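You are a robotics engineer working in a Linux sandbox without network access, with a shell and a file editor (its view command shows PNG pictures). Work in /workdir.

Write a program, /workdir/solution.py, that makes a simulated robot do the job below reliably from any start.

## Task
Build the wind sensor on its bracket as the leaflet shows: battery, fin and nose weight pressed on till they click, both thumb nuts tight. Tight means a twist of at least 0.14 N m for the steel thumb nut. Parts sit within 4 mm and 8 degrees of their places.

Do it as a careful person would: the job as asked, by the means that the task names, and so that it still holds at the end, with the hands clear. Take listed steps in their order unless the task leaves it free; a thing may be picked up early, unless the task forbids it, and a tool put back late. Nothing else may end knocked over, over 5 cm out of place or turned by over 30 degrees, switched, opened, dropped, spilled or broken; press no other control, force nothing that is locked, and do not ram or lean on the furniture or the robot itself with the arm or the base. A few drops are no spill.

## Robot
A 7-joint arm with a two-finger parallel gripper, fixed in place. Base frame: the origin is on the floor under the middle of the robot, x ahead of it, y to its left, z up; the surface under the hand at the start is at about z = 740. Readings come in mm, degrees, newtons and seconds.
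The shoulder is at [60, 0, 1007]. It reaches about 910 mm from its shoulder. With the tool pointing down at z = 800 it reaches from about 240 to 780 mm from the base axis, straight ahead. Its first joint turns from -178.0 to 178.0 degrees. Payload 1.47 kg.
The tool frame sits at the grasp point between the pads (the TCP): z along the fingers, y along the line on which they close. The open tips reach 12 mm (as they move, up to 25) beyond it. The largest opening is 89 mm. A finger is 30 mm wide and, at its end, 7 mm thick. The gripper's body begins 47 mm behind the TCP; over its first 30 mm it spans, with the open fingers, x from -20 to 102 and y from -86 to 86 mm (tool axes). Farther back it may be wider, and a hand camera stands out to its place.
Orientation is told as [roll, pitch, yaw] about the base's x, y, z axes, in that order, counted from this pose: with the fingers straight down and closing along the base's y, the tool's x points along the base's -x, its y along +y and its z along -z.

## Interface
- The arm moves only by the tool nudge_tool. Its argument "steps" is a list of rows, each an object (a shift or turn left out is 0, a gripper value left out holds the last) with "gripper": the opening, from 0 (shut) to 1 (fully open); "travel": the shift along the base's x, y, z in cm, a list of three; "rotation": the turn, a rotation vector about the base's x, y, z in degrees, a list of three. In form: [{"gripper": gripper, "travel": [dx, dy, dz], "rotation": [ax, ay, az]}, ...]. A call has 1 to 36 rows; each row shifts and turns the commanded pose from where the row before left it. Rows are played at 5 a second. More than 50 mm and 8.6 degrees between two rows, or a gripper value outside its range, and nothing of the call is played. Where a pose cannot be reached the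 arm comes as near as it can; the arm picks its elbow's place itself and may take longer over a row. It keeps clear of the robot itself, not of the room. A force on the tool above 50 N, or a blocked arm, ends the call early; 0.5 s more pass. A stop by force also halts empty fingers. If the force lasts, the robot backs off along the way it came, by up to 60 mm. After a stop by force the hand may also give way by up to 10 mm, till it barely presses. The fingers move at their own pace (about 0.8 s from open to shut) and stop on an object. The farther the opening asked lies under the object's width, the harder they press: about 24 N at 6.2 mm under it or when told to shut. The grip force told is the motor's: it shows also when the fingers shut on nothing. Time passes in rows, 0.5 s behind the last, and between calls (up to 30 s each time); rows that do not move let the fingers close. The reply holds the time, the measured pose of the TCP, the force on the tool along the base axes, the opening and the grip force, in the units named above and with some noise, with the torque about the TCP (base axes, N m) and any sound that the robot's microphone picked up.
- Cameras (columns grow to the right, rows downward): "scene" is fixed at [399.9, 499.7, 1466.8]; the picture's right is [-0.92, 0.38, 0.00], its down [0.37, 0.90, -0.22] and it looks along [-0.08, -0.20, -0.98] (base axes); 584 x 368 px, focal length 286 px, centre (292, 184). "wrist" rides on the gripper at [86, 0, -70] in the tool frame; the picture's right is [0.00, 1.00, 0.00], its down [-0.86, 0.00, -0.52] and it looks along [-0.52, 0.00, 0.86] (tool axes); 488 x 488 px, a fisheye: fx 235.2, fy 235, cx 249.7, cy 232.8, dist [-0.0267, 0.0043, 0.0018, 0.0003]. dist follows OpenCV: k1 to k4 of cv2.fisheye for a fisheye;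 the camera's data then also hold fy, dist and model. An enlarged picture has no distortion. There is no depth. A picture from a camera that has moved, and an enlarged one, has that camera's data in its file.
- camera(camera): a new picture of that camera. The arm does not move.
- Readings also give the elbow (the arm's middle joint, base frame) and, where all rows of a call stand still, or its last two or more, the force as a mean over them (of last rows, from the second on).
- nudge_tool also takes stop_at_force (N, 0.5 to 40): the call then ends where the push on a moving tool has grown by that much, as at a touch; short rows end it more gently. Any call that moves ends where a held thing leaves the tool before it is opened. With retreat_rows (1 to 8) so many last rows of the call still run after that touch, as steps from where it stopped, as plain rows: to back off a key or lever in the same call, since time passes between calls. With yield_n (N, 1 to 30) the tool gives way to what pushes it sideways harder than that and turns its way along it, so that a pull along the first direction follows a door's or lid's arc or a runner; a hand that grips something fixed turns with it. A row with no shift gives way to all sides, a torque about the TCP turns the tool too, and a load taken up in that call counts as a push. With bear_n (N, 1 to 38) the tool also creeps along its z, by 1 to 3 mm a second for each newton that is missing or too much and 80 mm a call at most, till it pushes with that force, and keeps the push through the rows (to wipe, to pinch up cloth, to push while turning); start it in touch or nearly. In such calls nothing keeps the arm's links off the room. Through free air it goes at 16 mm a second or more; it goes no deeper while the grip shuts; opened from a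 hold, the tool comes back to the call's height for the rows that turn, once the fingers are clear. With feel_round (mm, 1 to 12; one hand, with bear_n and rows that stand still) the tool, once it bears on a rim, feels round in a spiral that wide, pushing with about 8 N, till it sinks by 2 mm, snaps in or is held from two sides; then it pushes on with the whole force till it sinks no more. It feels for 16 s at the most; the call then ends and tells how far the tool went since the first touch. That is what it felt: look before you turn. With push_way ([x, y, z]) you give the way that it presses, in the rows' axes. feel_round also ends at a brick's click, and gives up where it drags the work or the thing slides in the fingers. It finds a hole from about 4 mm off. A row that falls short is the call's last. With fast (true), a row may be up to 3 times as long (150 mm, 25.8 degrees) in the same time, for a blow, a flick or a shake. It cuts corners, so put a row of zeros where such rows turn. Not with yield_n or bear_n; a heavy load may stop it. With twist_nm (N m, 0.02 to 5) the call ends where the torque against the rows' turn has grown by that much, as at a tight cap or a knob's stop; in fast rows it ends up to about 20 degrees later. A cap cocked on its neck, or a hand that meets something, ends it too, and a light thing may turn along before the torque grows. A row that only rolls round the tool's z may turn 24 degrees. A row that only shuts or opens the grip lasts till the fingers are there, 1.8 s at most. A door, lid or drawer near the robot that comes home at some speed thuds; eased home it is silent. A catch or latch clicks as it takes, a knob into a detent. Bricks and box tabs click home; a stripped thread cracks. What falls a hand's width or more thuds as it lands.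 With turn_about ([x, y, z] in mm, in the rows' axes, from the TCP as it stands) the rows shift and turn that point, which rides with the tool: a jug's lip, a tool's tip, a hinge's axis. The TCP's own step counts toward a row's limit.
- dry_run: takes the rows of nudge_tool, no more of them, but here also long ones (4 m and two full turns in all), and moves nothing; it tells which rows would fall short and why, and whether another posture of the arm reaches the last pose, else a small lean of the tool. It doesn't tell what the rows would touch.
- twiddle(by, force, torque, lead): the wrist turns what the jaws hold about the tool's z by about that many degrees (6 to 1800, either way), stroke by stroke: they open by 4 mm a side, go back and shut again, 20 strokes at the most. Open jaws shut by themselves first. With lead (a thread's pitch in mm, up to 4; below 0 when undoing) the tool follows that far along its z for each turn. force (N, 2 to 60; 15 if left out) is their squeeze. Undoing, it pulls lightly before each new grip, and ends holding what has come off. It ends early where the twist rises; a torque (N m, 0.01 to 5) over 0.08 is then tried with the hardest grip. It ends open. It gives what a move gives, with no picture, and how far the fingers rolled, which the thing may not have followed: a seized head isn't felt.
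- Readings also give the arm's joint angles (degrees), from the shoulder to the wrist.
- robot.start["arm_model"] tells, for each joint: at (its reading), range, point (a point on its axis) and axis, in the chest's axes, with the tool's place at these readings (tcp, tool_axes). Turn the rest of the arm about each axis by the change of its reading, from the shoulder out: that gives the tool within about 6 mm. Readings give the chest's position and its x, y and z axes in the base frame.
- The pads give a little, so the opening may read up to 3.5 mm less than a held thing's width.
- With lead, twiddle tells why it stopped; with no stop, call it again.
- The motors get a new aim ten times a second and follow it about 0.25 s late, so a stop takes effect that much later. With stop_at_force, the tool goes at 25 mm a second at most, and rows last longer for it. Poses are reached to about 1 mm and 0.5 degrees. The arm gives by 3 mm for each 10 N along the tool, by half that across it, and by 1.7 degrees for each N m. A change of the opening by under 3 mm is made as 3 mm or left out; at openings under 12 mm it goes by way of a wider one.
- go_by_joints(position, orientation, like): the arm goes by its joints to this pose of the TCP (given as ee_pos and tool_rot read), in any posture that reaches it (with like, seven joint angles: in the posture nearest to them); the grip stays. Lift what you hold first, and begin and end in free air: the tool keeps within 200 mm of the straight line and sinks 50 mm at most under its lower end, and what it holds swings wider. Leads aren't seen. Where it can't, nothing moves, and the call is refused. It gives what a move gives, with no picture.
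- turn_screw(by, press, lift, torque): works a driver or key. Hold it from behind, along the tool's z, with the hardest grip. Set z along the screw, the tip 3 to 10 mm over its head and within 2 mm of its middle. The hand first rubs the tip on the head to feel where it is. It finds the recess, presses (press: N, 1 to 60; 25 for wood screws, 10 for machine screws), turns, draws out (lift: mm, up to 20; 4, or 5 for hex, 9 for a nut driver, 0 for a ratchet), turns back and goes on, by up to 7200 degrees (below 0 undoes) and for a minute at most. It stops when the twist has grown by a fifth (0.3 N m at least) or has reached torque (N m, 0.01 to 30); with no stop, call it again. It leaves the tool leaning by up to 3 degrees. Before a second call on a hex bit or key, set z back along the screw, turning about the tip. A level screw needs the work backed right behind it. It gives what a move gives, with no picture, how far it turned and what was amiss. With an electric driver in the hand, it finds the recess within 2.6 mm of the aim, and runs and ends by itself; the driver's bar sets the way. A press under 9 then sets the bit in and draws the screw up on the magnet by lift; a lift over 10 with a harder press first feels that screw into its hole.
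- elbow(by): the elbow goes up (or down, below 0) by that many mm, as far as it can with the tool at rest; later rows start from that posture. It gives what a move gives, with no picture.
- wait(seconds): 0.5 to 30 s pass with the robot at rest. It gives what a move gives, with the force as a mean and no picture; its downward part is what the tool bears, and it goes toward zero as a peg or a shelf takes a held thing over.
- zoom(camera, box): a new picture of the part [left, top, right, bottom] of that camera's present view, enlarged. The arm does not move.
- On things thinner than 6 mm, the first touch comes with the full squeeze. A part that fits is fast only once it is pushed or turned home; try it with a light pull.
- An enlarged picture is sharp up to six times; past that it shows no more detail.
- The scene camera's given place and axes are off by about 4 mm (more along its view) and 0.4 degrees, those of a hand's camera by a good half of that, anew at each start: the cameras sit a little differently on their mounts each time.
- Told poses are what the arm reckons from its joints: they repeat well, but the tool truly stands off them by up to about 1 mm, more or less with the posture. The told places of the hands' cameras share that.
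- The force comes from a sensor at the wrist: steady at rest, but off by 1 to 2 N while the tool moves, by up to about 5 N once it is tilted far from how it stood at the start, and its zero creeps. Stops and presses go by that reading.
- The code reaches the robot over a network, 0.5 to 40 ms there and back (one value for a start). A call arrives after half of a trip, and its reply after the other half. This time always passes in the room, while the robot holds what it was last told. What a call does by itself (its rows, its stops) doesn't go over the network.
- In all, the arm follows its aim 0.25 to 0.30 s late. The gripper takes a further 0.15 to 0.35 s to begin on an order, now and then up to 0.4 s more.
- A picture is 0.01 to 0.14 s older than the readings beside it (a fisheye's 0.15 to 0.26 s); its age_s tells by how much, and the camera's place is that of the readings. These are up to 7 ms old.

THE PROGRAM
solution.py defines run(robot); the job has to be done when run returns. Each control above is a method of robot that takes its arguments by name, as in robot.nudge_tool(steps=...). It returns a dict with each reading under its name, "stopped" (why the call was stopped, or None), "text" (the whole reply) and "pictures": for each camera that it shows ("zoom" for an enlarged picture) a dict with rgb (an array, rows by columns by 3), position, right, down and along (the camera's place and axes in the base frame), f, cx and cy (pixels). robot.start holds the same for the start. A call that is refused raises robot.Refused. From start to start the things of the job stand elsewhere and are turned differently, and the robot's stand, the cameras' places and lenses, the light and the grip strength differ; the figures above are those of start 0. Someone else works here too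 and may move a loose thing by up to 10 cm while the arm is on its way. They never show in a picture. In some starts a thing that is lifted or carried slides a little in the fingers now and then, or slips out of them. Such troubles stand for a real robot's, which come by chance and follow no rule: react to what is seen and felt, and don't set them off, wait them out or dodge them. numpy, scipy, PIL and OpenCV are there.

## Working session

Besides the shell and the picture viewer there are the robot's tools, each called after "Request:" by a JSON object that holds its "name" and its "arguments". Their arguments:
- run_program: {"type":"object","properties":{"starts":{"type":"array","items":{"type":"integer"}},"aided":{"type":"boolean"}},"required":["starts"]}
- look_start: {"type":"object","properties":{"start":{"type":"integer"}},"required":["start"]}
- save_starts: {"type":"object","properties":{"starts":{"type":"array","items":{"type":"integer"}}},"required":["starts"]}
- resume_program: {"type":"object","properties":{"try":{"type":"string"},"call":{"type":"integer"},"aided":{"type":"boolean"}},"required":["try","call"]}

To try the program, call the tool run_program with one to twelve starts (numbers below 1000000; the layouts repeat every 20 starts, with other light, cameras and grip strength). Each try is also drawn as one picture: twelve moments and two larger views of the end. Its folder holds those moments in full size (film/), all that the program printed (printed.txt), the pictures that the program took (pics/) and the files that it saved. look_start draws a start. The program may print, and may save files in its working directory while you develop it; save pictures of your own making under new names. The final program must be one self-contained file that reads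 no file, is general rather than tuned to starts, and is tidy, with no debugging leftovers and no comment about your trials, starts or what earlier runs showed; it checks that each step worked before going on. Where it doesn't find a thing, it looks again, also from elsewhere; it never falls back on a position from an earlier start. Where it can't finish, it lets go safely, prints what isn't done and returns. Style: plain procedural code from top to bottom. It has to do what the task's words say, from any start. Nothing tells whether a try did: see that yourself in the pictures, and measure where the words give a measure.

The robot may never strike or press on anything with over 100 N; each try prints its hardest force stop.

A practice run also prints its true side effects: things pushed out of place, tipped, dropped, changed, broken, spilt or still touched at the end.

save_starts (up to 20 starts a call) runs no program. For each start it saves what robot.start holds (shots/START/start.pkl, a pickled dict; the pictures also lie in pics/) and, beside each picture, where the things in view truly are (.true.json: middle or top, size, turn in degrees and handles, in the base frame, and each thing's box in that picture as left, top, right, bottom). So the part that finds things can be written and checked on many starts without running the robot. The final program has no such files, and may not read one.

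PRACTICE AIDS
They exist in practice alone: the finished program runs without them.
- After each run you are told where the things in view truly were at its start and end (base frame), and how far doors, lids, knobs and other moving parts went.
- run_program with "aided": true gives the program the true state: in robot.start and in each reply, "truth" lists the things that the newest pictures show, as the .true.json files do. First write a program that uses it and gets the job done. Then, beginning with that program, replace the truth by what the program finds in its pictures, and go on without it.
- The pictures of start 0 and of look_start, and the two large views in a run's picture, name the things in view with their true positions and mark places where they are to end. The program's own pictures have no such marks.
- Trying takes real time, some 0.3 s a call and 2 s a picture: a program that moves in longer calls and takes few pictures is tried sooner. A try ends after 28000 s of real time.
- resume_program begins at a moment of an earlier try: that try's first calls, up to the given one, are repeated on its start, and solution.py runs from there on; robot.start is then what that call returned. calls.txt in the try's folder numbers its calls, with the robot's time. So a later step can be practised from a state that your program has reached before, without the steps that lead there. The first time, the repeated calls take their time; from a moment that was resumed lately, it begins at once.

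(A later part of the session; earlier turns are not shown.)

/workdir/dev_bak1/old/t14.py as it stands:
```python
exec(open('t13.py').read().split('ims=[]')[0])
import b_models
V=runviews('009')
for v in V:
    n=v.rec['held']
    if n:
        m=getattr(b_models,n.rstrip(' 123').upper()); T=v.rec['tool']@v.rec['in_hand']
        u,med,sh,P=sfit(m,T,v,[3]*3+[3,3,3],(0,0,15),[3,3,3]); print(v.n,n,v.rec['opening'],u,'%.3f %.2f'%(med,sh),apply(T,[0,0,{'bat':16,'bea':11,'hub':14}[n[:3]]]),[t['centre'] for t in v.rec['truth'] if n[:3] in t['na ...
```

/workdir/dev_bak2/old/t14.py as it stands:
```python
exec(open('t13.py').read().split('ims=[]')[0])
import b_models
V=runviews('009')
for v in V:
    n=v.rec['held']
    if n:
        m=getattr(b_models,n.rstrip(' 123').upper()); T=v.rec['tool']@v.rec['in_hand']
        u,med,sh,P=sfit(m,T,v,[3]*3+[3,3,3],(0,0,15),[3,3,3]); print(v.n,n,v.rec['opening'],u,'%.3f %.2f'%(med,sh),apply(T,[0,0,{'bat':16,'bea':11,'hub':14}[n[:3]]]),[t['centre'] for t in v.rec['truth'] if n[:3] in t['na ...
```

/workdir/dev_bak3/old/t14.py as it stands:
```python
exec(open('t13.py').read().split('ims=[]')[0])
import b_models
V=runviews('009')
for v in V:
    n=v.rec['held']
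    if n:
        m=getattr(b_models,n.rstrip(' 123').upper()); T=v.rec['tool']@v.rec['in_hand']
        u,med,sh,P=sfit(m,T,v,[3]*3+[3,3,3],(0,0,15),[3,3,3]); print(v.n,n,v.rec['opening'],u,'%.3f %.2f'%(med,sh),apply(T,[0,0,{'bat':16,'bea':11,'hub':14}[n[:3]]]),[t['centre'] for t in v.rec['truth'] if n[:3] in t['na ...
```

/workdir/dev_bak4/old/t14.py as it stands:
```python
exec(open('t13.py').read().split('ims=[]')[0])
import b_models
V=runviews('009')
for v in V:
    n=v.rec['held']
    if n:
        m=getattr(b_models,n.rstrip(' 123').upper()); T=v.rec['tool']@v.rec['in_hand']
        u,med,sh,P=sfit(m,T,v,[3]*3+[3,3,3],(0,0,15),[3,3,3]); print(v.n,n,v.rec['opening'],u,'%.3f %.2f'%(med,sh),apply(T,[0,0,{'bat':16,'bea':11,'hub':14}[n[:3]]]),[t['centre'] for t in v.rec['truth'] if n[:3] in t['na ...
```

```bash
cd /workdir/dev; sed -n 1,330p h_job.py
```

```text
from g_plan import *
# ---------------------------------------------------------------- the leaflet's steps

def post(x, z):
    return [(x - 20, 0, z), (x + 20, 0, z), (x, 20, z), (x, -20, z), (x, 0, z + 51)]


def step(kind, base, seat, entry, rests_at, focus, dip=0.0):
    """One part's place on its base. It starts to go in at entry mm over its seat, and sinks to rests_at unforced.

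    focus holds the points of the base to look at before it goes in; the base may dip by some mm at a touch.
    """
    return SimpleNamespace(kind=kind, base=base, seat=seat, entry=entry, rests_at=rests_at, focus=focus, dip=dip,
                           name=None, fast=False, done=False)


HOLDER, LOW_POST, TALL_POST = [(x, y, 43 + 12 * (x * y > 0)) for x in (-24, 24) for y in (-17, 17)], post(-120, 56), post(120, 90)
STEPS = [step("battery", "bracket", shift(z=42), 14, 9, HOLDER),
         step("bearing", "bracket", shift(-120, 0, 46), 60, 0, LOW_POST),
         step("bearing", "bracket", shift(120, 0, 80), 60, 0, TALL_POST),
         step("hub", "bracket", shift(*AXLES["hub"]), 38, 0, LOW_POST),
         *[step("cup", "hub", socket, 11, 0, None) for socket in SOCKETS],
         step("vane", "bracket", shift(*AXLES["vane"]), 38, 0, TALL_POST),
         step("nut", "bracket", shift(-120, 0, 97), 9, 6, LOW_POST),
         step("nut", "bracket", shift(120, 0, 131), 9, 6, TALL_POST),
         step("nose", "vane", shift(-52, 0, 12), 12.5, 3, [(-66, -13, 0), (-66, 13, 26), (-38, 13, 0), (-38, -13, 26)]),
         step("fin", "vane", shift(111, 0, 16), 12, 3.5, [(85, -12, 0), (85, 12, 16), (135, 12, 0), (135, -12, 16)], 8)]
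PARTS = ["battery", "bearing 1", "bearing 2", "hub", "cup 1", "cup 2", "cup 3", "vane", "nut 1", "nut 2", "nose", "fin"]
FITS_AS_IT_FELL = ("cup", "vane", "fin")
PROBES = [(0, 0), (2.2, 0), (-2.2, 0), (0, 1.3), (0, -1.3), (4.4, 0), (-4.4, 0)]
HANDY = 14.0
lost = {}


def seat_of(todo):
    return world[todo.base].pose @ todo.seat


def loaded_seat(todo):
    """The seat as it stands under a push: the vane has play on its post and dips at its tail."""
    if not todo.dip:
        return seat_of(todo)
    base = world[todo.base].pose
    return upright(apply(base, [0, 0, 14]), yaw_of(base)) @ turn(y=2) @ shift(z=-14) @ todo.seat @ turn(y=1)


# ---------------------------------------------------------------- finding the bracket and the parts

def go_round(middle, distance, *names):
    """Takes the camera to one side of a point after the other, where it can; first to those with a good sight of the named thing."""
    sides = list(np.array([180, 80, 280, 20, 130, 230, 330]) + chance.uniform(-15, 15))
    for share in (0.7, 0.3, 0.0):
        for side, far, lean in itertools.product(sides, (1, 1.4), (0, 15, 30, 45)):
            T = looking_at(middle, azimuth(middle) + side, far * distance, lean, azimuth(middle))
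            if (side in sides and (not names or in_sight(body_of(names[0]), T, *names) >= share)
                    and stance(T, arm.opening, obstacles())[0] < 4):
                sides.remove(side)
                travel(T)
                yield


def middle_of(name):
    return apply(world[name].pose, world[name].model.skin.mean(0))


def locate_bracket():
    """Finds the bracket and the leaflet behind it, and learns from the bracket how the camera sits."""
    world.clear()
    arm.mount, start = np.eye(4), azimuth(arm.pose[:3, 3])
    if not (find(["bracket"], 0.6 * start) or find(["bracket"], -0.6 * start)):
        raise Trouble("the bracket isn't to be seen")
    bracket, found = world["bracket"], []
    bracket.pose = upright((*bracket.pose[:2, 3], TABLE), yaw_of(bracket.pose))
    for by in (0, -25, 25, -50, 50):
        chart = wide_look(overlook(azimuth(apply(bracket.pose, [0, 300, 0])) + by, 540, 370, 35))
        found += [leaflet_pose(chart)] if chart else []
        if found and found[-1][0] > 0.35:
            break
    score, pose = max(found, key=lambda pair: pair[0], default=(0, None))
    say('leaflet', score)  # DBG
    if score > 0.1:
        world["leaflet"] = SimpleNamespace(model=LEAFLET, pose=pose, base=None)
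    views = [snap(apply(bracket.pose, focus), 7) for _ in itertools.islice(go_round(apply(bracket.pose, [0, 0, 70]), 230), 4)
             for focus in (HOLDER, LOW_POST, TALL_POST)]
    if len(views) < 6:
        raise Trouble("the bracket can't be seen from enough sides")
    arm.mount, bracket.pose = calibrate(BRACKET, bracket.pose, views)
    say('mount', offset(np.eye(4), arm.mount), bracket.pose[:3, 3], yaw_of(bracket.pose), len(views))  # DBG
    if fit(BRACKET, bracket.pose, views, STANDING, 1).support < 0.75:
        raise Trouble("what was taken for the bracket doesn't look like it from near by")


def loose(kind=None):
    return [name for name in PARTS if name in world and not world[name].base and kind in (None, kind_of(name))]


def forget(name):
    lost[name] = world.pop(name).pose[:3, 3]
    if name == "fin":
        world.pop("fin stand", None)


def examine(name, spot):
    """Looks at a spot from three sides; tells whether the part lies there."""
    model = KINDS[kind_of(name)][0]
    middle = model.skin.mean(0)
    size = norm(model.skin - middle).max()
    world[name] = item = SimpleNamespace(model=model, pose=shift(*spot - middle), base=None)
    try:
        views = [snap(spot, 1.2 * size + 15) for _ in itertools.islice(go_round(spot, 150 + size, name), 3)]
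    finally:
        del world[name]
    item.pose = identify(kind_of(name), spot, views) if len(views) > 1 else None
    if item.pose is not None:
        world[name] = item
        del lost[name]
    return name in world


def find_again(name):
    """Looks for a part that was lost; it may have fallen, or have been moved with its stand."""
    checked = []
    for T in overlooks(azimuth(lost[name])):
        chart = wide_look(T)
        if chart:
            survey(chart, STANDS)
        for spot in patches(chart, kind_of(name))[:2] if chart else []:
            if sum(norm(spot - other) < 40 for other in checked) < 2:
                checked.append(spot)
                if examine(name, spot):
                    return


def find_parts():
    """Looks for the parts whose places aren't known; one that was lost may have fallen over."""
    missing = [name for name in PARTS if name not in world]
    for name in missing:
        if name in lost:
            find_again(name)
    if any(name not in lost for name in missing):
        find(missing + STANDS, azimuth(world["bracket"].pose[:3, 3]))
        lost.update({name: world["bracket"].pose[:3, 3] for name in missing if name not in world})
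    if any(name not in world for name in missing):
        raise Trouble("not to be seen: " + ", ".join(name for name in missing if name not in world))


# ---------------------------------------------------------------- moving parts about

def pick(plan):
    name, grip, before = plan.name, plan.grip, world[plan.name].pose
    item = world[name]
    hover(name, grip)
    hidden = in_sight(body_of(name), arm.pose, name) < 0.6
    if not any(measure_on_table(name) for _ in (itertools.islice(go_round(middle_of(name), 170, name), 2) if hidden else [0])):
        forget(name)
        raise Trouble(f"the {name} is no longer where it was")
    moved = cdist(apply(item.pose, item.model.skin[::5]), apply(before, item.model.skin)).min(1).max()
    if moved > 8 or item.pose[:3, 2] @ before[:3, 2] < 0.9 or not postures(item.pose @ grip.tool, 0.999):
        raise Trouble(f"the {name} doesn't lie as it seemed to")
    tried[name, id(grip)] += 1
    if hidden:
        hover(name, grip)
    take_hold(name, grip)
    start_carrying(name, grip)
    if plan.out.any() and feel_to(shift(*plan.out + 2 * UP) @ arm.aim, 8, 4) > 3:
        let_go()
        raise Trouble(f"the {name} is caught")
    go_straight(shift(z=20) @ arm.aim, 7)
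    measure_in_hand()


def set_down(place):
    name, item = arm.held, world[arm.held]
    on_table = shift(z=TABLE + item.model.rests[rest_of(item.model, place)][2, 3] - place[2, 3]) @ place
    travel(shift(z=15) @ place @ inverse(arm.in_hand))
    measure_in_hand()
    go_straight(shift(z=9) @ place @ inverse(arm.in_hand))
    feel_to(shift(z=-3) @ on_table @ inverse(arm.in_hand), 3, 1.5)
    let_go()
    item.pose = on_table
    if not measure_on_table(name):
        forget(name)
        raise Trouble(f"the {name} didn't stay as it was set down")


def free_the_hand():
    """After a mishap: sets down what is held, as upright as can be, or notes that it is gone."""
    name = arm.held
    try:
        name and measure_in_hand()
    except Trouble:
        if arm.opening < arm.width / 2:
            let_go()
            return forget(name)
    if name:
        points = obstacles()
        for rest, rise in itertools.product(range(len(world[name].model.rests)), (1, 6, 12, 25)):
            places = spare_places(name, rest, rise)
            costs = [stance(place @ inverse(arm.in_hand), arm.opening + 10, points, 15)[0] for place in places]
            if min(costs, default=np.inf) < np.inf:
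                return set_down(places[int(np.argmin(costs))])
        raise Trouble(f"there is no way to set the {name} down")
    if arm.width is not None:
        let_go()


def plan_aside(name):
    """A plan to set a part down in a spare place, as upright as can be."""
    plan = None
    if not has_fallen(name):
        places = spare_places(name, 0, 1)
        plan = best_grip(name, places, "plain", HANDY) or best_grip(name, places, "fine")
    for rest in range(len(world[name].model.rests)):
        plan = plan or best_grip(name, spare_places(name, rest, 6), "fallen")
    return plan


def move_aside(name):
    """Sets a part down where it is easier to take; if it is hemmed in, a neighbour instead."""
    gap = lambda other: norm(world[other].pose[:3, 3] - world[name].pose[:3, 3])
    plan = next(filter(None, (plan_aside(other) for other in sorted(loose(), key=gap) if gap(other) < 150)), None)
    if plan is None:
        raise Trouble(f"there is no way to take the {name}")
    say('aside', plan.name, plan.cost, plan.grip.cost, plan.out, plan.place[:3, 3], lean_of(plan.place))  # DBG
    pick(plan)
    set_down(plan.place)


def is_in_the_way(name):
    """Whether a part would be hard to get at once the steps before its own are done."""
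    item, kind, poses = world[name], kind_of(name), {"bracket": world["bracket"].pose}
    if kind == "fin" or cdist(apply(item.pose, item.model.skin[::9])[:, :2], apply(poses["bracket"], SENSOR.skin)[:, :2]).min() > 80:
        return False
    stand_ins = {}
    for i, each in enumerate(STEPS[:max(i for i, each in enumerate(STEPS) if each.kind == kind)]):
        poses[each.kind] = poses[each.base] @ each.seat
        stand_ins[i] = SimpleNamespace(model=ROTOR if (each.kind, kind) == ("hub", "cup") else KINDS[each.kind][0], pose=poses[each.kind])
    world.update(stand_ins)
    plan = best_grip(name, [shift(z=5) @ item.pose], "fallen" if has_fallen(name) else "plain", HANDY)
    for key in stand_ins:
        del world[key]
    return plan is None


def make_room():
    """Stands fallen parts up again, and draws out those that the sensor would come to overhang."""
    find_parts()
    for name in loose():
        item = world[name]
        for _ in range(4):
            if item.pose is getattr(item, "at_hand", None):
                break
            if has_fallen(name) and kind_of(name) not in FITS_AS_IT_FELL or is_in_the_way(name):
                move_aside(name)
            else:
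                item.at_hand = item.pose


# ---------------------------------------------------------------- turning the hub and the vane

def spin_model(rotor, by):
    """Turns the hub or the vane in the mind alone."""
    put(rotor, pivoted(world[rotor].pose, shift(*world[rotor].pose[:3, 3]), "z", [by])[0])


def swing(rotor, by):
    """Turns the hub or the vane on its post."""
    cups = riders_of("hub") if rotor == "hub" else []
    if rotor == "vane":
        holds = [("vane", pinch((x, 0, 2), yaw, lean, 11.8)) for x in (45, 70) for yaw in (0, 180) for lean in range(-30, 31, 10)]
    else:
        holds = [(cup, pinch((12, 0, 3), yaw, lean, 11.2)) for cup in cups for yaw in (0, 180) for lean in (0, -10, 10)]
    axis, best = shift(*world[rotor].pose[:3, 3]), (np.inf,)
    angles = np.linspace(0, by, int(abs(by) / 6) + 2)[1:]
    for name, grip in holds or [("hub", grip) for grip in grips_for("hub", "plain")[:72]]:
        T = world[name].pose @ grip.tool
        cost, joints = stance(T, grip.opening, obstacles(name))
        way = way_through(T, joints, pivoted(T, axis, "z", angles)) if cost + grip.cost < best[0] else None
        if way_is_clear(way, grip.opening, obstacles(rotor, *riders_of(rotor))):
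            cost += grip.cost + stance(way[-1][0], grip.opening, obstacles(rotor, *riders_of(rotor)))[0]
            best = min(best, (cost, name, grip), key=lambda entry: entry[0])
    if best[0] == np.inf:
        if abs(by) < 30:
            raise Trouble(f"there is no way to turn the {rotor}")
        swing(rotor, by / 2)
        return swing(rotor, by / 2)
    _, name, grip = best
    say('swing', rotor, by, name, best[0])  # DBG
    hover(name, grip)
    measure_base(rotor)
    take_hold(name, grip)
    if name in cups:
        bear_down(6, 5)
    start = arm.pose
    stopped = play(pivoted(arm.aim, axis, "z", angles))["stopped"]
    spin_model(rotor, rotvec(arm.pose @ inverse(start))[2])
    let_go()
    if not measure_base(rotor) or stopped:
        raise Trouble(f"the {rotor} didn't turn as it should")


def look_over(base, focus=None):
    """Measures the bracket, the hub or the vane from farther off, from one side after the other until it is seen."""
    middle = apply(world[base].pose, np.mean(focus or [(0, 0, 14)], 0))
    if not any(measure_base(base, focus, i > 0) for i, _ in enumerate(go_round(middle, 190))):
        raise Trouble(f"the {base} isn't seen where it should be")


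def square_up(rotor):
    """Turns the hub or the vane to stand as the leaflet draws it."""
    look_over(rotor)
    for _ in range(3):
        by = wrap(yaw_of(world["bracket"].pose) - yaw_of(world[rotor].pose), world[rotor].model.symmetry)
        if abs(by) > 2:
            swing(rotor, by)


# ---------------------------------------------------------------- fitting a part

def plan_step(todo):
    """The cheapest plan for a step: which part, which grip, and how far its base is turned first."""
    turns = {"hub": range(-165, 181, 15), "vane": range(-150, 181, 30)}.get(todo.base, [0])
    toll = {"hub": 1.0, "vane": 6.0}.get(todo.base, 0.0)
    best, limit = None, np.inf
    for by, name in itertools.product(sorted(turns, key=abs), loose(todo.kind)):
        fallen, extra = has_fallen(name), (toll + abs(by) / 150) * (by != 0)
        if fallen and todo.kind not in FITS_AS_IT_FELL:
            continue
        spin_model(todo.base, by) if by else None
        places = spun(loaded_seat(todo), 30 if fallen and todo.kind == "vane" else world[name].model.symmetry)
```

```bash
cd /workdir/dev; sed -n 331,600p h_job.py
```

```text
        most = limit - extra if fallen or todo.kind == "fin" else min(limit - extra, HANDY)
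        can_press = todo.kind != "fin" or square_grip(name, loaded_seat(todo))
        plan = can_press and best_grip(name, places, "fallen" if fallen else "fit", most, todo.entry + todo.dip + 14)
        if plan:
            plan.by, plan.spin = by, inverse(loaded_seat(todo)) @ plan.place
            best, limit = plan, plan.cost + extra
        spin_model(todo.base, -by) if by else None
    return best


def height_over(todo):
    return offset(loaded_seat(todo), arm.pose @ arm.in_hand)[2]


def rise_to(todo, height):
    go_straight(shift(*loaded_seat(todo)[:3, 2] * (height - height_over(todo))) @ arm.aim, 6)


def probe(todo, over):
    """Lowers the held part gently along the poses over(height); tells whether it went in."""
    go_straight(over(todo.entry + todo.dip + 2.5))
    feel_to(over(todo.entry - 6), 3, 1)
    if height_over(todo) < todo.entry - 5:
        feel_to(over(todo.rests_at - 2), 4, 2.5)
    say('felt', offset(over(0) @ arm.in_hand, arm.pose @ arm.in_hand), np.subtract(arm.reply['wrist_force'], arm.idle_force))  # DBG
    stalls = 2 * (todo.dip > 0 and height_over(todo) > todo.entry - 3)
    while height_over(todo) > todo.rests_at + 1.2 and stalls < 2:
        before = height_over(todo)
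        bear_down(4 + 2 * stalls, 6, yield_n=1)
        stalls += height_over(todo) > before - 0.7
        say('borne', offset(over(0) @ arm.in_hand, arm.pose @ arm.in_hand), np.subtract(arm.reply['wrist_force'], arm.idle_force))  # DBG
    return height_over(todo) < todo.rests_at + 1.7


def lower_into(todo, spin):
    """Brings the held part over its seat and lowers it until it rests there."""
    def over(height, x=0.0, y=0.0):
        return loaded_seat(todo) @ shift(x, y) @ spin @ shift(z=height) @ inverse(arm.in_hand)

    top = todo.entry + todo.dip
    for _ in range(3):
        travel(over(top + 14))
        measure_in_hand()
        if not measure_base(todo.base, todo.focus):
            look_over(todo.base, todo.focus)
            travel(over(top + 14))
            measure_in_hand()
        go_straight(over(top + 5), 8)
        measure_in_hand()
        way = straight_way(arm.pose, arm.joints, over(0))
        if (not way or clearance(*way[-1], arm.opening, obstacles()) < -0.5
                or todo.kind == "nut" and norm(apply(arm.in_hand, [0, 0, 9.5])[:2]) > 1.5):
            raise Trouble(f"the {arm.held} sits too awkwardly in the hand")
        for x, y in PROBES if todo.kind == "fin" else PROBES[:1]:
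            if probe(todo, functools.partial(over, x=x, y=y)):
                carry_along()
                world[arm.held].base, arm.held = todo.base, None
                return
            rise_to(todo, top + 4)
    raise Trouble(f"the {arm.held} doesn't go in")


def bring_part(todo):
    make_room()
    for _ in range(3):
        if plan := plan_step(todo):
            break
        move_aside(loose(todo.kind)[0])
    else:
        raise Trouble(f"there is no way to bring the {todo.kind} to its place")
    say('plan', plan.name, plan.cost, plan.grip.cost, plan.by, plan.out)  # DBG
    if plan.by:
        swing(todo.base, plan.by)
    pick(plan)
    todo.name, todo.fast, arm.clicks = plan.name, False, 0
    lower_into(todo, plan.spin)


def square_grip(name, pose):
    """The best grip with which to press or turn a part at this pose; None where there is none."""
    points, best = obstacles(name), (np.inf, None)
    for grip in grips_for(kind_of(name), "square"):
        if grip.cost < min(best[0], 8.5):
            best = min(best, (grip.cost + stance(pose @ grip.tool, grip.opening, points)[0], grip), key=lambda entry: entry[0])
    return best[1]


def take_again(todo):
    """Takes hold of a part that is on its base, as squarely as can be."""
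    name = todo.name
    grip = square_grip(name, world[name].pose)
    if grip is None:
        raise Trouble(f"there is no way to take hold of the {name} again")
    hover(name, grip)
    if todo.kind != "fin":
        measure(name, [picture_of(name)], LOOSE)
    take_hold(name, grip)
    return grip


def twiddle(way):
    """Turns the nut in the fingers, down the thread or back; tells whether the turning came to a stop."""
    for _ in range(5):
        reply = note(arm.robot.twiddle(by=1800 * way, force=15, torque=0.22 if way > 0 else 1.0, lead=way))
        arm.aim = arm.pose
        say('twiddle', reply['stopped'], reply.get('fingers rolled'), arm.pose[2, 3] - TABLE, reply['moment'])  # DBG
        if reply["stopped"]:
            return way < 0 or "torque" in reply["stopped"]
    return False


def seat_again(todo):
    """Lifts a part that sits badly and lowers it anew. One that withstands a light pull is left in."""
    item, grip = world[todo.name], take_again(todo)
    start = arm.aim
    start_carrying(todo.name, grip)
    if todo.kind == "nut" and todo.fast:
        todo.fast = not twiddle(-1)
        set_grip(0)
    if feel_to(shift(z=8 + 0.07 * norm(todo.seat[:2, 3]) * (todo.base != "bracket")) @ arm.aim, 6, 1) > 4:
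        go_straight(start)
        arm.held, arm.clicks = None, 1
        return
    item.base, todo.fast, arm.clicks = None, False, 0
    rise_to(todo, todo.entry + todo.dip + 6)
    measure_in_hand()
    lower_into(todo, inverse(seat_of(todo)) @ nearest_seat(todo))


def is_held_squarely(todo):
    """Whether the hand can turn or press a part as it holds it: from above, and the fin low down over its tongue."""
    pads = apply(inverse(arm.in_hand), [0, 0, 10])
    if todo.kind == "fin" and not (arm.width < 10 and abs(pads[0]) < 8 and pads[2] < 42):
        return False
    return arm.pose[2, 2] < (-0.998 if todo.kind == "nut" else -0.74)


def make_fast(todo):
    """Screws a nut tight, or presses a part till it clicks; tells whether that came about."""
    if todo.rests_at == 0:
        return True
    start = arm.pose
    if not is_held_squarely(todo):
        if todo.kind == "nut":
            note(arm.robot.twiddle(by=170, force=15, lead=1))
            arm.aim = arm.pose
        else:
            bear_down(5, 5)
        let_go()
        if todo.base != "bracket":
            check_seat(todo)
        take_again(todo)
        start = loaded_seat(todo) @ inverse(seat_of(todo)) @ arm.pose
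    if todo.kind == "nut":
        return twiddle(1)
    for force in (6, 13, 20, 26, 32):
        if not arm.clicks:
            bear_down(force, at=shift(z=arm.pose[2, 3] - start[2, 3]) @ start)
    return arm.clicks > 0


def check_seat(todo):
    """Looks whether the part that was just let go of is still in its place."""
    put(todo.name, nearest_seat(todo))
    if todo.base != "bracket":
        look_over(todo.base, todo.focus)
    if not (measure_base(todo.name) if todo.name in AXLES else measure(todo.name, [picture_of(todo.name)], LOOSE)):
        raise Trouble(f"the {todo.name} isn't seen in its place")


def nearest_seat(todo):
    """Of the poses in which a part is rightly seated, the one nearest to its own."""
    item = world[todo.name]
    return min(spun(seat_of(todo), 1 if todo.kind == "vane" else item.model.symmetry), key=lambda T: norm(offset(T, item.pose)[3:]))


def sits_right(todo):
    off = inverse(seat_of(todo)) @ world[todo.name].pose
    say('sits', todo.name, off[:3, 3], lean_of(off))  # DBG
    return todo.fast and norm(off[:2, 3]) < 3.5 and off[2, 3] < 3 and lean_of(off) < 7.5


def is_at_seat(todo):
    """Looks at a seat from two sides; tells whether its part is there, however it sits."""
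    name, seat, views = todo.name, seat_of(todo), []
    item = world.setdefault(name, SimpleNamespace(model=KINDS[todo.kind][0], pose=seat))
    item.base = None
    for _ in itertools.islice(go_round(apply(seat, item.model.skin.mean(0)), 170), 2):
        measure_base(todo.base, todo.focus)
        if not (name in AXLES and measure_base(name, any_way=True)):
            put(name, nearest_seat(todo))
        views.append(picture_of(name, 16))
    seat = nearest_seat(todo)
    guesses = [seat @ shift(z=z) @ turn(x, y) for z in range(0, int(todo.entry) + 9, 4) for x in (-10, 0, 10) for y in (-10, 0, 10)]
    fits = [fit(item.model, item.pose, views, LOOSE, 3, others_than(name)), search(item.model, guesses, views, LOOSE, 2.5, others_than(name))]
    found = max(fits, key=lambda found: found.support)
    say('review', name, views[0].n, offset(seat, found.pose), found.support)  # DBG
    if found.support > 0.65:
        item.pose, item.base = found.pose, todo.base
    else:
        lost.setdefault(name, world.pop(name).pose[:3, 3])
    return name in world


def fit_part(todo):
    """Does one step of the leaflet, or what is left of it."""
    todo.done = False
    if todo.name and (todo.name in loose() or not is_at_seat(todo)):
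        find_parts()
        todo.name = None
    if not todo.name:
        bring_part(todo)
    elif sits_right(todo):
        todo.done = True
        return
    else:
        seat_again(todo)
    todo.fast = make_fast(todo)
    let_go()
    check_seat(todo)
    todo.done = sits_right(todo)
    if not todo.done:
        raise Trouble(f"the {todo.name} doesn't seem to sit right")


def persist(action, *arguments):
    """Tries an action several times, putting things right in between."""
    for tries_left in range(7, -1, -1):
        try:
            free_the_hand()
            return action(*arguments)
        except Trouble as trouble:
            print(f"{action.__name__}: {trouble}")
            say('TROUBLE', trouble)  # DBG
            if not tries_left:
                raise


def run(robot):
    learn_arm(robot)
    arm.robot = Logged(robot)  # DBG
    try:
        persist(locate_bracket)
        persist(find_parts)
        build()
    except Trouble as trouble:
        print("Not finished:", trouble)


def build(first=0):
    for i, todo in enumerate(STEPS):
        if i < first: continue
        checkpoint(str(i))  # DBG
        if todo.kind == "vane":
            persist(square_up, "hub")
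        persist(fit_part, todo)
    checkpoint('e')  # DBG
    for todo in STEPS:
        if todo.kind == "cup":
            persist(fit_part, todo)
    persist(square_up, "hub")
    persist(square_up, "vane")
    travel(overlook(azimuth(world["bracket"].pose[:3, 3])))
```

```bash
cd /workdir/dev; cat fake.py; cat t14.py; cat ed.py; cat lg.sh; cat res.sh; cat t23.py
```

```text
"kinematic dry run of the whole job on true layouts"
from off import *
import h_job,g_plan,f_find,e_hand,d_arm,traceback
from h_job import *
LOG=[]
class Fake:
    class Refused(Exception): pass
    def __init__(s): s.T=arm.pose.copy(); s.J=arm.joints.copy(); s.w=88.8; s.t=0
    def rep(s,**k):
        a=Rotation.from_matrix((s.T@inverse(POINTING_DOWN))[:3,:3]).as_euler('xyz',degrees=True)
        return {'joint angles':s.J,'width':s.w,'ee_pos':s.T[:3,3].copy(),'tool_rot':a,'stopped':None,'wrist_force':np.zeros(3),'moment':0,**k}
    def nudge_tool(s,steps,**o):
        for r in steps:
            s.T=s.T.copy(); s.T[:3,3]+=np.array(r['travel'])*10; s.T[:3,:3]=turn(*r['rotation'])[:3,:3]@s.T[:3,:3]
            J=min(postures(s.T,.9999),key=lambda j:abs(j-s.J).max(),default=None)
            if J is None or abs(J-s.J).max()>50: LOG.append('!jump')
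            if J is not None: s.J=J
            if 'gripper' in r: s.w=max(r['gripper']*88.8,arm.width or 0)
        return s.rep(heard='snap' if o.get('bear_n',0)>15 else None)
    def go_by_joints(s,position,orientation,like):
        s.T=shift(*position); s.T[:3,:3]=Rotation.from_euler('xyz',orientation,degrees=True).as_matrix()@POINTING_DOWN[:3,:3]; s.J=np.array(like); return s.rep()
    def wait(s,seconds): return s.rep()
    def twiddle(s,**k): s.T=shift(z=-4)@s.T; return s.rep(stopped='torque')
def say(*a):
    if a[0] in('plan','aside','swing','TROUBLE'): LOG.append(' '.join(x if isinstance(x,str) else str(np.round(np.array(x,float)).astype(int)) if not isinstance(x,Exception) else str(x) for x in a).replace('plan ','').replace(' [0 0 0]',''))
for m in (h_job,g_plan,f_find,e_hand,d_arm):
    m.say=say; m.checkpoint=lambda *a:0; m.measure=lambda *a,**k:True; m.snap=lambda *a:SimpleNamespace(tool=arm.pose,pose=arm.pose@CAMERA,n=0); m.right_way_up=lambda m,T,v:T; m.search=lambda m,g,*a,**k:SimpleNamespace(pose=g[4],support=1); m.fit=lambda m,g,*a,**k:SimpleNamespace(pose=g,support=.9); m.print=lambda *a:0
for s in eval(sys.argv[1]):
    truth_world(s); table.spots.clear(); tried.clear(); LOG.clear(); t=time.time(); p,j=arm.pose,arm.joints
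    for v in sweep(s):
        c=table_map(v)
        if c: r=ndimage.distance_transform_edt(c.bare)*2>30; table.spots.extend(c.grid[::10,::10][r[::10,::10]])
    arm.pose,arm.joints,arm.opening=p,j,88.8
    for i in world.values(): i.base=None
    for x in STEPS: x.name=None; x.fast=False
    arm.held=arm.width=None; arm.robot=Fake()
    T=overlook(azimuth(world['bracket'].pose[:3,3])); arm.robot.T=T; arm.robot.J=postures(T)[0]; note(arm.robot.rep()); arm.aim=T
    try: build()
    except Trouble as e: LOG.append('FAILED')
    print(s,'%ds'%(time.time()-t),'|'.join(LOG),flush=True)
from t5 import *
run,s=sys.argv[1],int(sys.argv[2]); ims=[]
for n in eval(sys.argv[3]):
    v=setw(run,s,n); ims.append(v.rgb.astype(np.uint8))
    c=table_map(v); print(n, None if c is None else (table.tone,c.bare.sum()))
sheet(ims,3,'vw')
"helpers for edits"
def sub(f,old,new,n=1):
    s=open('/workdir/dev/'+f).read(); assert s.count(old)>=1,(f,old[:60]); assert n!=1 or s.count(old)==1,('many',f,old[:60])
    open('/workdir/dev/'+f,'w').write(s.replace(old,new))
def redef(f,name,new):
    "replace the function of this name"
    import re
    s=open('/workdir/dev/'+f).read(); m=re.search(r'^def %s\(.*?(?=^\S|\Z)'%name,s,re.S|re.M); assert m,name
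    tail=m.group(0)[len(m.group(0).rstrip('\n')):]
    open('/workdir/dev/'+f,'w').write(s[:m.start()]+new.strip('\n')+tail+s[m.end():])
#!/bin/bash
# lg.sh RUN START [from-pattern] : compact notes of a run
grep '^#' /workdir/runs/$1_start$2/log.txt | sed 's/^# //; s/  */ /g; s/\[ /[/g; s/support //' | cut -c1-${W:-130}
#!/bin/bash
# res.sh RUN START TAG [extra.py] : builds a solution that goes on from a checkpoint, and tells the call number
cd /workdir/dev; echo "RUN,TAG='$1_start$2/','$3'" > /tmp/which.py; ./build.sh /tmp/which.py x2.py $4; grep "^# checkpoint $3 " ../runs/$1_start$2/log.txt
"all examine cases of some runs, offline"
from t5 import *
import re
TN={'cup':'wind cup','vane':'vane arm','fin':'tail fin','bearing':'bearing','hub':'rotor hub','nose':'nose weight','battery':'sensor battery','nut':'steel thumb nut'}
ims=[]
for run,s in eval(sys.argv[1]):
    table_map(setw(run,s,0)); done=[]
    for l in open(f'/workdir/runs/{run}_start{s}/log.txt'):
        m=re.match(r'# (?:tumbled|identify) (\D+(?: [123])?) (\d+) \[(.*?)\]',l)
        if not m: continue
        name,n,spot=m[1],int(m[2]),np.array(m[3].split(),float); k=kind_of(name)
        if len(sys.argv)>2 and k not in sys.argv[2].split(','): continue
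        if sum(kk==k and norm(spot-p)<25 for kk,p in done)>=1: continue
        done.append((k,spot))
        vs=[v for v in [setw(run,s,n+i) for i in (2,1,0)][::-1] if v.fisheye is None]
        for nm in list(world):
            if kind_of(nm)==k and norm(apply(world[nm].pose,world[nm].model.skin.mean(0))-spot)<.1: del world[nm]
        tr=[t for v in vs for t in v.rec['truth'] or [] if t['name']==TN[k] and norm((np.array(t['centre'])-spot)[:2])<45]
        f_find.say=lambda *a:out.append(a); out=[]; t=time.time()
        T=identify(k,spot,vs)
        print(s,name,n,'%ds'%(time.time()-t),'TRUTH',tr and (tr[0]['centre'],tr[0]['tilt']),'|',out[0][-1][:24],'..',out[0][-1][-5*len(KINDS[k][0].rests):],'|',*([] if T is None else [*out[1][1:3],apply(T,KINDS[k][0].skin.mean(0)).round(),round(lean_of(T))]),flush=True)
        if T is not None and (not tr or float(out[1][1])<.87): ims.append(cv2.resize(overlay(vs[0],[(KINDS[k][0],T)]),(300,300)))
if ims: sheet(ims,5,'vw')
```

```bash
cd /workdir/dev; python3 t14.py 040 32 'range(6)'; ls /workdir/runs | tail -30
```

```text
0 (array([ 4.88,  0.03, -0.12]), np.int64(138761))
1 (array([ 4.79,  0.03, -0.12]), np.int64(121211))
2 (array([ 4.87,  0.03, -0.12]), np.int64(89034))
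3 (array([ 4.94,  0.03, -0.12]), np.int64(111655))
4 (array([ 4.99,  0.02, -0.12]), np.int64(106069))
5 (array([ 4.81,  0.03, -0.12]), np.int64(99612))
037_start12
037_start14
037_start6
037_start7
037_start8
037_start9
038_start12
038_start13
038_start15
038_start16
038_start17
038_start18
038_start19
038_start5
038_start6
038_start7
038_start9
039_start19
040_start20
040_start21
040_start22
040_start27
040_start28
040_start29
040_start31
040_start32
040_start35
040_start36
040_start37
040_start38
```

```bash
cd /workdir/dev; cp -r /workdir/dev /tmp/devfake; cd /tmp/devfake; sed -i 's#/workdir/dev#/tmp/devfake#g' *.py; (OMP_NUM_THREADS=1 nohup python3 fake.py 'range(20)' > /tmp/fake_all.txt 2>&1 &); sleep 1; cat t15.py t5.py off.py
```

```text
from t5 import *
def startview(s):
    st=pickle.load(open(f'/workdir/shots/{s}/start.pkl','rb')); learn_arm(SimpleNamespace(start=st)); arm.mount=np.eye(4)
    return hand_view(st['pictures']['wrist']),st
if __name__=='__main__':
  for s in [*range(20),*range(100,160)]:
    v,st=startview(s)
    import json
    tr=json.load(open(f'/workdir/shots/{s}/pics/000_wrist.true.json'))
    tr=tr if isinstance(tr,list) else tr.get('things',tr)
    c=np.array([t['centre'] for t in tr]); 
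    P=np.array([[*(p[:2]+d),740] for p in c for d in [(45,0),(-45,0),(0,45),(0,-45)]]); P=P[seen(v,P)]
    rgb=np.median(sample(v.rgb,project(v,P)),0); body=np.median(v.rgb[400:440,200:300].reshape(-1,3),0)
    f=lambda x: np.log(x+8)@np.array([[1/3,1,1],[1/3,0,-2],[1/3,-1,1]])
    print(s,rgb.round(),body.round(),f(rgb),f(rgb)-f(body))
from off import *
import h_job,g_plan,f_find,e_hand,d_arm
from h_job import *
for m in (h_job,g_plan,f_find,e_hand,d_arm): m.say=print
def setw(run,s,n):
    v=dv.runview(run,s,n); world.clear()
    for k,T in v.rec['world'].items(): world[k]=SimpleNamespace(model=LEAFLET if k=='leaflet' else KINDS[kind_of(k)][0],pose=T,base=None)
    return v
learn_arm(SimpleNamespace(start=pickle.load(open('/workdir/shots/13/start.pkl','rb'))))
if __name__=='__main__':
  for n in (100,102,104):
    v=setw('034',13,n)
    print([ (t['tilt'],t['yaw'],t['centre'],t['foot_top_z']) for t in v.rec['truth'] if 'vane' in t['name']])
    T0=world['vane'].pose
    for p in range(0,8):
        g=T0@shift(z=14)@turn(y=p)@shift(z=-14)
        f=fit(VANE,g,[v],LOOSE,3,others_than('vane'))
        print(n,p,offset(T0,f.pose),'%.2f'%f.support,f.count)
"offline world from a checkpoint or from the truth"
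import sys; sys.path.insert(0,'/tmp/devfake')
from e_hand import *
import e_hand,d_arm,pickle,glob,time
np.set_printoptions(suppress=True,precision=2,linewidth=170)
def load(run,tag):
    a,w,_,more=pickle.load(open(glob.glob(f'/workdir/runs/{run}*/state_{tag}.pkl')[0],'rb'))
    learn_arm(SimpleNamespace(start=pickle.load(open('/workdir/shots/0/start.pkl','rb')))); vars(arm).update(a); world.update(w)
    for n,i in world.items(): i.model=globals()[n.rstrip(' 123').upper().replace(' ','_')]
import dv
from dv import sheet,overlay
def sweep(s):
    f=glob.glob(f'/workdir/runs/02[67]_start{s}/sweep.pkl')[0]; out=[]
    for r in pickle.load(open(f,'rb')):
        arm.pose=r['tool']; arm.opening=r['opening']; arm.mount=np.eye(4); v=hand_view(r['pic']); v.truth=r['truth']; v.az=r['az']; out.append(v)
    return out
def truths(s):
    out=[]
    import lay
    for t in lay.truth(s)+[t for v in sweep(s) for t in v.truth]:
        if not any(o['name']==t['name'] and norm(np.array(o['centre'])-t['centre'])<5 for o in out): out.append(t)
    return out
def truth_world(s):
    "world of a layout from the truth"
    g={**globals()}; exec(open('/tmp/devfake/dbg.py').read(),g); world.clear()
    learn_arm(SimpleNamespace(start=pickle.load(open(f'/workdir/shots/{s}/start.pkl','rb'))))
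    B=pickle.load(open('/tmp/devfake/br.pkl','rb'))[s]; y=round(yaw_of(B)/45)*45; y=-90 if y==90 else y
    p={4:(523.7,-180.7),18:None}.get(s,B[:2,3])
    if p is None: p=B[:2,3]+[0,0]
    world['bracket']=SimpleNamespace(model=BRACKET,pose=upright((*p,740),y))
    world['leaflet']=SimpleNamespace(model=LEAFLET,pose={10:upright((671.5,275.9,740),-45)@upright((114,253,0),6),7:upright((601,206,740),-45)@upright((79,315,0),5)}.get(s,pickle.load(open('/tmp/devfake/leaf.pkl','rb'))[s]))
    for t in truths(s):
        k,m,T=g['from_truth'](t)
        if k in('cup','bearing','nut'): k+=' %d'%(1+sum(n[:-2]==k for n in world))
        world[k]=SimpleNamespace(model=m,pose=T)
    world['fin stand']=SimpleNamespace(model=FIN_STAND,pose=world['fin'].pose@shift(z=-17))
```

```bash
cd /workdir/dev; grep -h '^# review' ../runs/0{35,36,37,38,39,40}_start*/log.txt | awk '{print $3, $NF}' | sort | awk '{a[$1]=a[$1] " " substr($2,1,4)} END{for(k in a) print k, a[k]}'; grep -n 'above 50\|force on the tool' ../runs/040_start37/log.txt | cut -c1-260 | head; grep -c . ../runs/040_start37/log.txt
```

```text
battery  0.58 0.64 0.67 0.69 0.69 0.70 0.70 0.71 0.72 0.80
nut  0.30 0.31 0.97 0.98 0.99
nose  0.43 0.43 0.44
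hub  0.18 0.92 0.94
bearing  0.44 0.45 0.47 0.47 0.48 0.48 0.49 0.52 0.53 0.57 0.72 0.72 0.73 0.74 0.75 0.76 0.76 0.80 0.80 0.82 0.82 0.82 0.84 0.85 1.0 1.0
cup  0.20 0.26 0.29 0.31 0.36 0.36 0.82 0.91 0.91 0.91 0.91 0.91 0.92 0.92 0.93 0.93 0.94 0.94 0.94 0.94 0.94 0.94 0.94 0.94 0.95 0.95 0.95 0.95 0.95 0.95 0.95 0.95 0.96 0.96 0.96 0.96 0.96 0.96 0.96 0.97 0.97 0.97 0.97 0.99
fin  0.22 0.23 0.26 0.26 0.26 0.26 0.27 0.29 0.32 0.32 0.32 0.34 0.36 0.36 0.36 0.41 0.42 0.52 0.84 0.89
81:59 nudge_tool {'steps': (9, [-0.0, -0.0, -13.22], [0.0, -0.0, 0.0]), 'stop_at_force': 3} t 78.9 real 186 [563.9, -68.6, 779.3] [0.3, -4.2, 119.9] [0.0, 0.1, -0.1] [-0.02, -0.02, 0.01] 38.0 27.7 [-8.2, 25.1, -0.5, 116.6, 5.1, 41.3, 47.5] {'stopped': 'stopped
107:80 nudge_tool {'steps': (9, [-0.25, -0.06, -13.22], [-0.0, -0.0, -0.0]), 'stop_at_force': 3} t 111.9 real 239 [652.9, -132.5, 770.0] [-0.2, 8.2, 179.8] [-0.2, 0.1, 0.1] [-0.02, -0.02, 0.0] 19.9 28.1 [-13.0, 36.3, 0.0, 102.9, 3.6, 32.9, -15.7] {'stopped': '
161:122 nudge_tool {'steps': (9, [-0.03, 0.06, -8.65], [0.0, -0.0, 0.0]), 'stop_at_force': 3} t 171.6 real 317 [636.0, 168.0, 833.9] [-0.8, 8.9, -135.4] [-1.2, 0.3, -0.5] [-0.1, 0.0, -0.01] 35.9 27.7 [14.7, 28.5, 0.3, 103.3, 7.5, 41.0, -35.1] {'stopped': 'stop
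249:189 nudge_tool {'steps': (23, [0.0, 0.0, -56.0], [-0.0, 0.0, -0.0]), 'stop_at_force': 4} t 276.7 real 472 [552.0, 253.6, 824.5] [-0.4, 0.2, 150.0] [0.0, 0.6, 0.4] [-0.08, 0.0, 0.01] 21.2 28.1 [26.4, 25.4, 0.9, 107.8, -0.5, 46.4, 57.6] {'stopped': 'stopped 
428:324 nudge_tool {'steps': (9, [0.36, 0.01, -12.9], [0.0, 0.0, -0.0]), 'stop_at_force': 3} t 482.3 real 755 [545.9, 78.4, 777.6] [-5.3, -24.0, -178.3] [0.7, 1.5, -0.7] [-0.19, 0.15, 0.13] 36.3 27.4 [5.8, 36.7, 0.2, 96.5, 7.4, 70.6, 1.6] {'stopped': 'stopped 
483:363 nudge_tool {'steps': (9, [-0.0, 0.0, -13.22], [-0.0, 0.0, 0.0]), 'stop_at_force': 3} t 550.6 real 877 [202.7, 489.8, 777.2] [-9.8, -7.9, -56.7] [0.0, 0.5, 0.7] [-0.06, 0.01, 0.02] 37.2 28.0 [74.6, 31.4, -1.1, 105.1, 1.1, 56.0, -49.8] {'stopped': 'stopp
739:555 go_by_joints {'position': [556.63, -33.74, 792.72], 'orientation': [-0.7, 0.35, 149.83], 'like': [-4.05, 20.08, 0.0, 122.6, 0.81, 36.72, 25.52]} t 801.4 real 1226 [550.3, 252.1, 869.9] [-5.5, 0.6, -170.2] [0.8, 7.7, -4.7] [-0.19, 0.04, 0.0] 27.5 27.6 [
740:# TROUBLE stopped on the way (the force on the tool passed its limit at 66 N (the readings are from after the stop); the commanded pose is now the measured one)
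744:558 nudge_tool {'steps': (2, [-0.1, 0.2, 40.1], [-0.69, -0.12, 0.19])} t 805.0 real 1234 [549.8, 251.1, 884.2] [-4.2, -0.1, -170.0] [0.7, 0.9, 1.0] [-0.13, 0.05, 0.01] 0.0 14.5 [23.9, 19.3, 2.0, 106.4, 4.2, 53.2, 13.3] {'stops so far': '2, the hardest at 6
745:# TROUBLE stopped on the way (stopped in row 2: the force on the tool passed its limit at 50 N (the readings are from after the stop); the commanded pose is now the measured one)
1119grep: ../runs/036_start*/log.txt: No such file or directory
```

```bash
cd /workdir/runs; for d in 02[9]* 03*; do grep -H -B1 'left the tool' $d/log.txt 2>/dev/null | grep 'left the tool' | sed 's/log.txt//' | awk '{print $1,$2}' | tr '\n' ' ' ; done; echo; grep -h 'left the tool' 029*/log.txt 03*/log.txt | grep -v '^#' | cut -c1-200
```

```text
029_start4/:146 go_by_joints 029_start4/:# TROUBLE 034_start5/:258 nudge_tool 034_start5/:# TROUBLE 034_start5/:317 go_by_joints 034_start5/:# TROUBLE 037_start6/:133 nudge_tool 037_start6/:458 go_by_joints 037_start6/:# TROUBLE 038_start19/:339 nudge_tool 038_start5/:55 go_by_joints 038_start5/:# TROUBLE 038_start9/:302 nudge_tool 038_start9/:# TROUBLE 
146 go_by_joints {'position': [521.53, -299.09, 969.96], 'orientation': [-0.08, -0.16, 135.34], 'like': [-32.99, 15.39, 0.0, 96.98, 0.09, 67.73, 11.62]} t 181.0 real 238 [490.4, -302.9, 925.0] [-0.1, 
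258 nudge_tool {'steps': (6, [23.28, -59.32, 128.47], [0.0, 0.0, -0.0])} t 361.1 real 440 [466.8, 626.6, 990.0] [0.1, 26.6, -68.7] [0.6, -0.1, 1.0] [-0.04, 0.07, 0.02] 0.0 13.6 [48.7, 54.1, 4.0, 39.0,
317 go_by_joints {'position': [506.75, 352.67, 905.02], 'orientation': [88.48, 0.39, -66.2], 'like': [46.83, 16.03, 0.0, 141.73, -155.11, 68.11, 81.23]} t 450.1 real 540 [419.5, 295.6, 833.8] [38.6, 3
133 nudge_tool {'steps': (3, [0.0, 0.0, 20.0], [0.0, 0.0, 0.0])} t 157.9 real 223 [672.5, 302.8, 803.6] [0.1, 0.1, -165.2] [0.2, 0.1, 0.5] [-0.01, 0.03, 0.01] 0.0 22.8 [26.2, 53.6, 0.3, 63.7, -0.4, 62
458 go_by_joints {'position': [610.88, -66.28, 928.95], 'orientation': [0.18, -3.59, 84.4], 'like': [-8.22, 18.28, 0.0, 99.85, 4.02, 62.24, 85.53]} t 926.0 real 1134 [630.6, -111.5, 928.6] [0.0, -0.2,
339 nudge_tool {'steps': (1, [0.0, 0.0, 0.0], [0.0, 0.0, 0.0])} t 527.9 real 759 [440.3, 339.7, 781.0] [0.1, 11.4, -179.8] [0.7, -0.4, 1.2] [0.06, 0.11, 0.02] 14.7 3.9 [42.8, 20.7, 0.3, 126.8, -18.7, 
55 go_by_joints {'position': [329.99, 401.78, 844.19], 'orientation': [-1.26, -10.6, -120.36], 'like': [55.86, 19.1, 0.0, 111.85, 0.65, 59.69, -4.04]} t 68.6 real 134 [392.9, 400.2, 816.2] [-1.7, -9.5
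302 nudge_tool {'steps': (5, [0.02, 0.25, 109.86], [0.15, 0.09, 0.1])} t 433.0 real 645 [161.6, 497.1, 909.7] [0.0, 11.9, -59.8] [0.7, 0.3, -0.5] [-0.04, 0.09, 0.01] 15.1 2.6 [72.3, 5.3, 3.5, 123.2, 1
```

```bash
cd /workdir/dev; sed -n 715,746p ../runs/040_start37/log.txt | cut -c1-230; cat /tmp/fake_all.txt
```

```text
538 nudge_tool {'steps': (7, [-0.0, -0.0, -28.0], [0.0, -0.0, 0.0]), 'stop_at_force': 6} t 784.9 real 1198 [606.0, 351.8, 769.6] [0.1, -0.1, 149.9] [-0.2, 1.0, 0.5] [-0.16, -0.03, 0.01] 40.7 0.0 [32.7, 48.6, 0.1, 78.6, 0.0, 53.0, 
539 nudge_tool {'steps': (1, [0.0, 0.0, 0.0], [0.0, 0.0, 0.0])} t 786.2 real 1199 [606.0, 351.8, 769.7] [0.1, -0.1, 149.9] [-0.2, 0.8, 0.5] [-0.12, -0.03, 0.01] 27.9 27.7 [32.7, 48.5, 0.1, 78.6, 0.0, 53.0, 62.9] {'mean force': [-0
540 nudge_tool {'steps': (3, [0.0, 0.0, 20.0], [0.0, -0.0, 0.0])} t 787.4 real 1200 [606.3, 352.1, 789.8] [0.1, -0.1, 149.9] [-0.4, 0.6, -0.1] [-0.1, -0.05, 0.01] 27.9 27.6 [32.8, 46.7, 0.1, 78.2, 0.0, 55.2, 62.9] {} 
541 wait {'seconds': 0.6} t 788.5 real 1202 [606.3, 352.1, 789.6] [0.1, -0.1, 149.9] [-0.3, 0.8, -0.2] [-0.13, -0.04, 0.01] 27.9 27.9 [32.8, 46.7, 0.1, 78.2, 0.0, 55.2, 62.9] {'mean force': [-0.37, 0.71, -0.06]} 
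542 zoom {'camera': 'wrist', 'box': [209, 242, 289, 322]} t None real 1203 146 {} 
# measure nut 1 146 [ 0.02 -0.04  0.19 -0.2   0.45  0.  ] support 1.00 129
543 go_by_joints {'position': [551.88, 253.97, 970.04], 'orientation': [-0.29, 0.23, -165.22], 'like': [27.19, 15.77, 0.0, 96.5, 0.27, 67.46, 12.36]} t 790.8 real 1207 [551.3, 253.6, 969.9] [-0.4, 0.2, -165.3] [-0.3, 1.1, -0.2] [-
544 nudge_tool {'steps': (4, [-0.15, -0.18, -80.72], [-0.01, 0.03, -0.01])} t 792.1 real 1209 [551.9, 254.2, 889.6] [-0.4, 0.3, -165.4] [-0.5, 0.7, -0.1] [-0.1, -0.07, 0.0] 27.3 27.7 [27.5, 19.9, -0.4, 104.3, 0.5, 55.4, 12.2] {} 
545 wait {'seconds': 0.6} t 793.2 real 1210 [551.4, 253.8, 889.1] [-0.4, 0.2, -165.4] [-0.4, 0.4, -0.5] [-0.06, -0.06, 0.01] 27.3 28.1 [27.5, 19.9, -0.4, 104.4, 0.5, 55.4, 12.2] {'mean force': [-0.37, 0.29, -0.45]} 
546 zoom {'camera': 'wrist', 'box': [209, 242, 289, 322]} t None real 1211 147 {} 
# measure nut 1 147 [-0.03 -0.1  -0.06 -0.22  0.18 -0.  ] support 1.00 123
547 zoom {'camera': 'wrist', 'box': [210, 187, 290, 267]} t None real 1213 148 {} 
# measure bracket 148 [-0.32  0.03  0.    0.    0.   -0.  ] support 0.97 21
548 nudge_tool {'steps': (2, [-0.24, 0.2, -8.94], [0.28, 0.03, 0.0])} t 794.3 real 1214 [551.5, 254.0, 879.6] [-0.4, 0.2, -165.4] [-0.2, 0.9, -0.1] [-0.14, -0.03, 0.01] 27.3 28.0 [27.5, 20.7, -0.3, 104.9, 0.5, 54.1, 12.2] {} 
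549 wait {'seconds': 0.6} t 795.4 real 1216 [551.7, 254.1, 880.0] [-0.4, 0.2, -165.4] [-0.1, 1.0, 0.4] [-0.17, -0.02, 0.01] 27.3 28.1 [27.5, 20.6, -0.3, 104.9, 0.5, 54.1, 12.2] {'mean force': [-0.18, 1.05, 0.12]} 
550 zoom {'camera': 'wrist', 'box': [209, 242, 289, 322]} t None real 1217 149 {} 
# measure nut 1 149 [ 0.01  0.    0.   -0.01 -0.01  0.  ] support 1.00 123
# CHAOS nut 1 over height 140
551 nudge_tool {'steps': (1, [0.0, 0.0, 0.0], [0.0, 0.0, 0.0])} t 796.9 real 1218 [551.7, 254.1, 880.1] [-0.4, 0.2, -165.4] [-0.1, 1.0, 0.7] [-0.15, -0.02, 0.01] 41.6 0.0 [27.5, 20.6, -0.3, 104.9, 0.5, 54.1, 12.2] {'mean force': [
552 nudge_tool {'steps': (1, [0.0, 0.0, 0.0], [0.0, 0.0, 0.0])} t 798.0 real 1220 [551.6, 254.3, 880.1] [-0.4, 0.2, -165.4] [-0.2, 1.2, 0.6] [-0.13, 0.0, 0.0] 27.3 28.2 [27.5, 20.6, -0.3, 104.9, 0.5, 54.1, 12.2] {'mean force': [-0
# TROUBLE chaos
553 wait {'seconds': 0.6} t 799.1 real 1221 [551.6, 254.3, 880.1] [-0.4, 0.2, -165.4] [-0.1, 1.5, 0.7] [-0.14, 0.01, 0.0] 27.3 27.9 [27.5, 20.6, -0.3, 104.9, 0.6, 54.1, 12.2] {'mean force': [-0.26, 1.41, 0.68]} 
554 zoom {'camera': 'wrist', 'box': [209, 242, 289, 322]} t None real 1222 150 {} 
# measure nut 1 150 [ 0.3  -0.16 -7.53 -0.05  0.15  0.08] support 1.00 132
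555 go_by_joints {'position': [556.63, -33.74, 792.72], 'orientation': [-0.7, 0.35, 149.83], 'like': [-4.05, 20.08, 0.0, 122.6, 0.81, 36.72, 25.52]} t 801.4 real 1226 [550.3, 252.1, 869.9] [-5.5, 0.6, -170.2] [0.8, 7.7, -4.7] [-0.
# TROUBLE stopped on the way (the force on the tool passed its limit at 66 N (the readings are from after the stop); the commanded pose is now the measured one)
556 wait {'seconds': 0.6} t 802.5 real 1228 [550.2, 252.3, 870.1] [-4.8, 0.6, -170.0] [-0.7, 4.6, -2.8] [-0.12, -0.04, 0.03] 27.5 27.4 [23.8, 20.1, 2.2, 108.0, 4.8, 50.1, 12.7] {'mean force': [-0.52, 4.72, -3.07], 'stops so far': 
557 zoom {'camera': 'wrist', 'box': [211, 234, 288, 311]} t None real 1229 151 {} 
# measure nut 1 151 [ 0.17 -0.78  9.45 -2.79  2.87  0.18] support 1.00 113
558 nudge_tool {'steps': (2, [-0.1, 0.2, 40.1], [-0.69, -0.12, 0.19])} t 805.0 real 1234 [549.8, 251.1, 884.2] [-4.2, -0.1, -170.0] [0.7, 0.9, 1.0] [-0.13, 0.05, 0.01] 0.0 14.5 [23.9, 19.3, 2.0, 106.4, 4.2, 53.2, 13.3] {'stops so 
# TROUBLE stopped on the way (stopped in row 2: the force on the tool passed its limit at 50 N (the readings are from after the stop); the commanded pose is now the measured one)
559 wait {'seconds': 0.6} t 806.1 real 1235 [549.2, 251.2, 883.4] [-4.3, 0.0, -170.0] [0.6, 0.0, 4.9] [-0.19, -0.01, 0.04] 0.0 14.2 [23.9, 19.3, 2.1, 106.7, 4.3, 53.0, 13.2] {'mean force': [0.35, 0.12, 4.73], 'stops so far': '2, t
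0 53s aside cup 2 0 0 [ 98 448 749] 90|battery 5 1 0|bearing 1 2 0 0|bearing 2 2 0 0|hub 0 0 0|cup 1 1 0 0|cup 2 2 0 -60|swing hub -60 cup 1 3|cup 3 2 1 165|swing hub 165 cup 1 3|swing hub 15 cup 3 3|vane 2 2 0|nut 1 1 0 0|nut 2 0 0 0|aside nose 10 5 [541 130 741] 0|nose 1 0 0|fin 4 2 0
```

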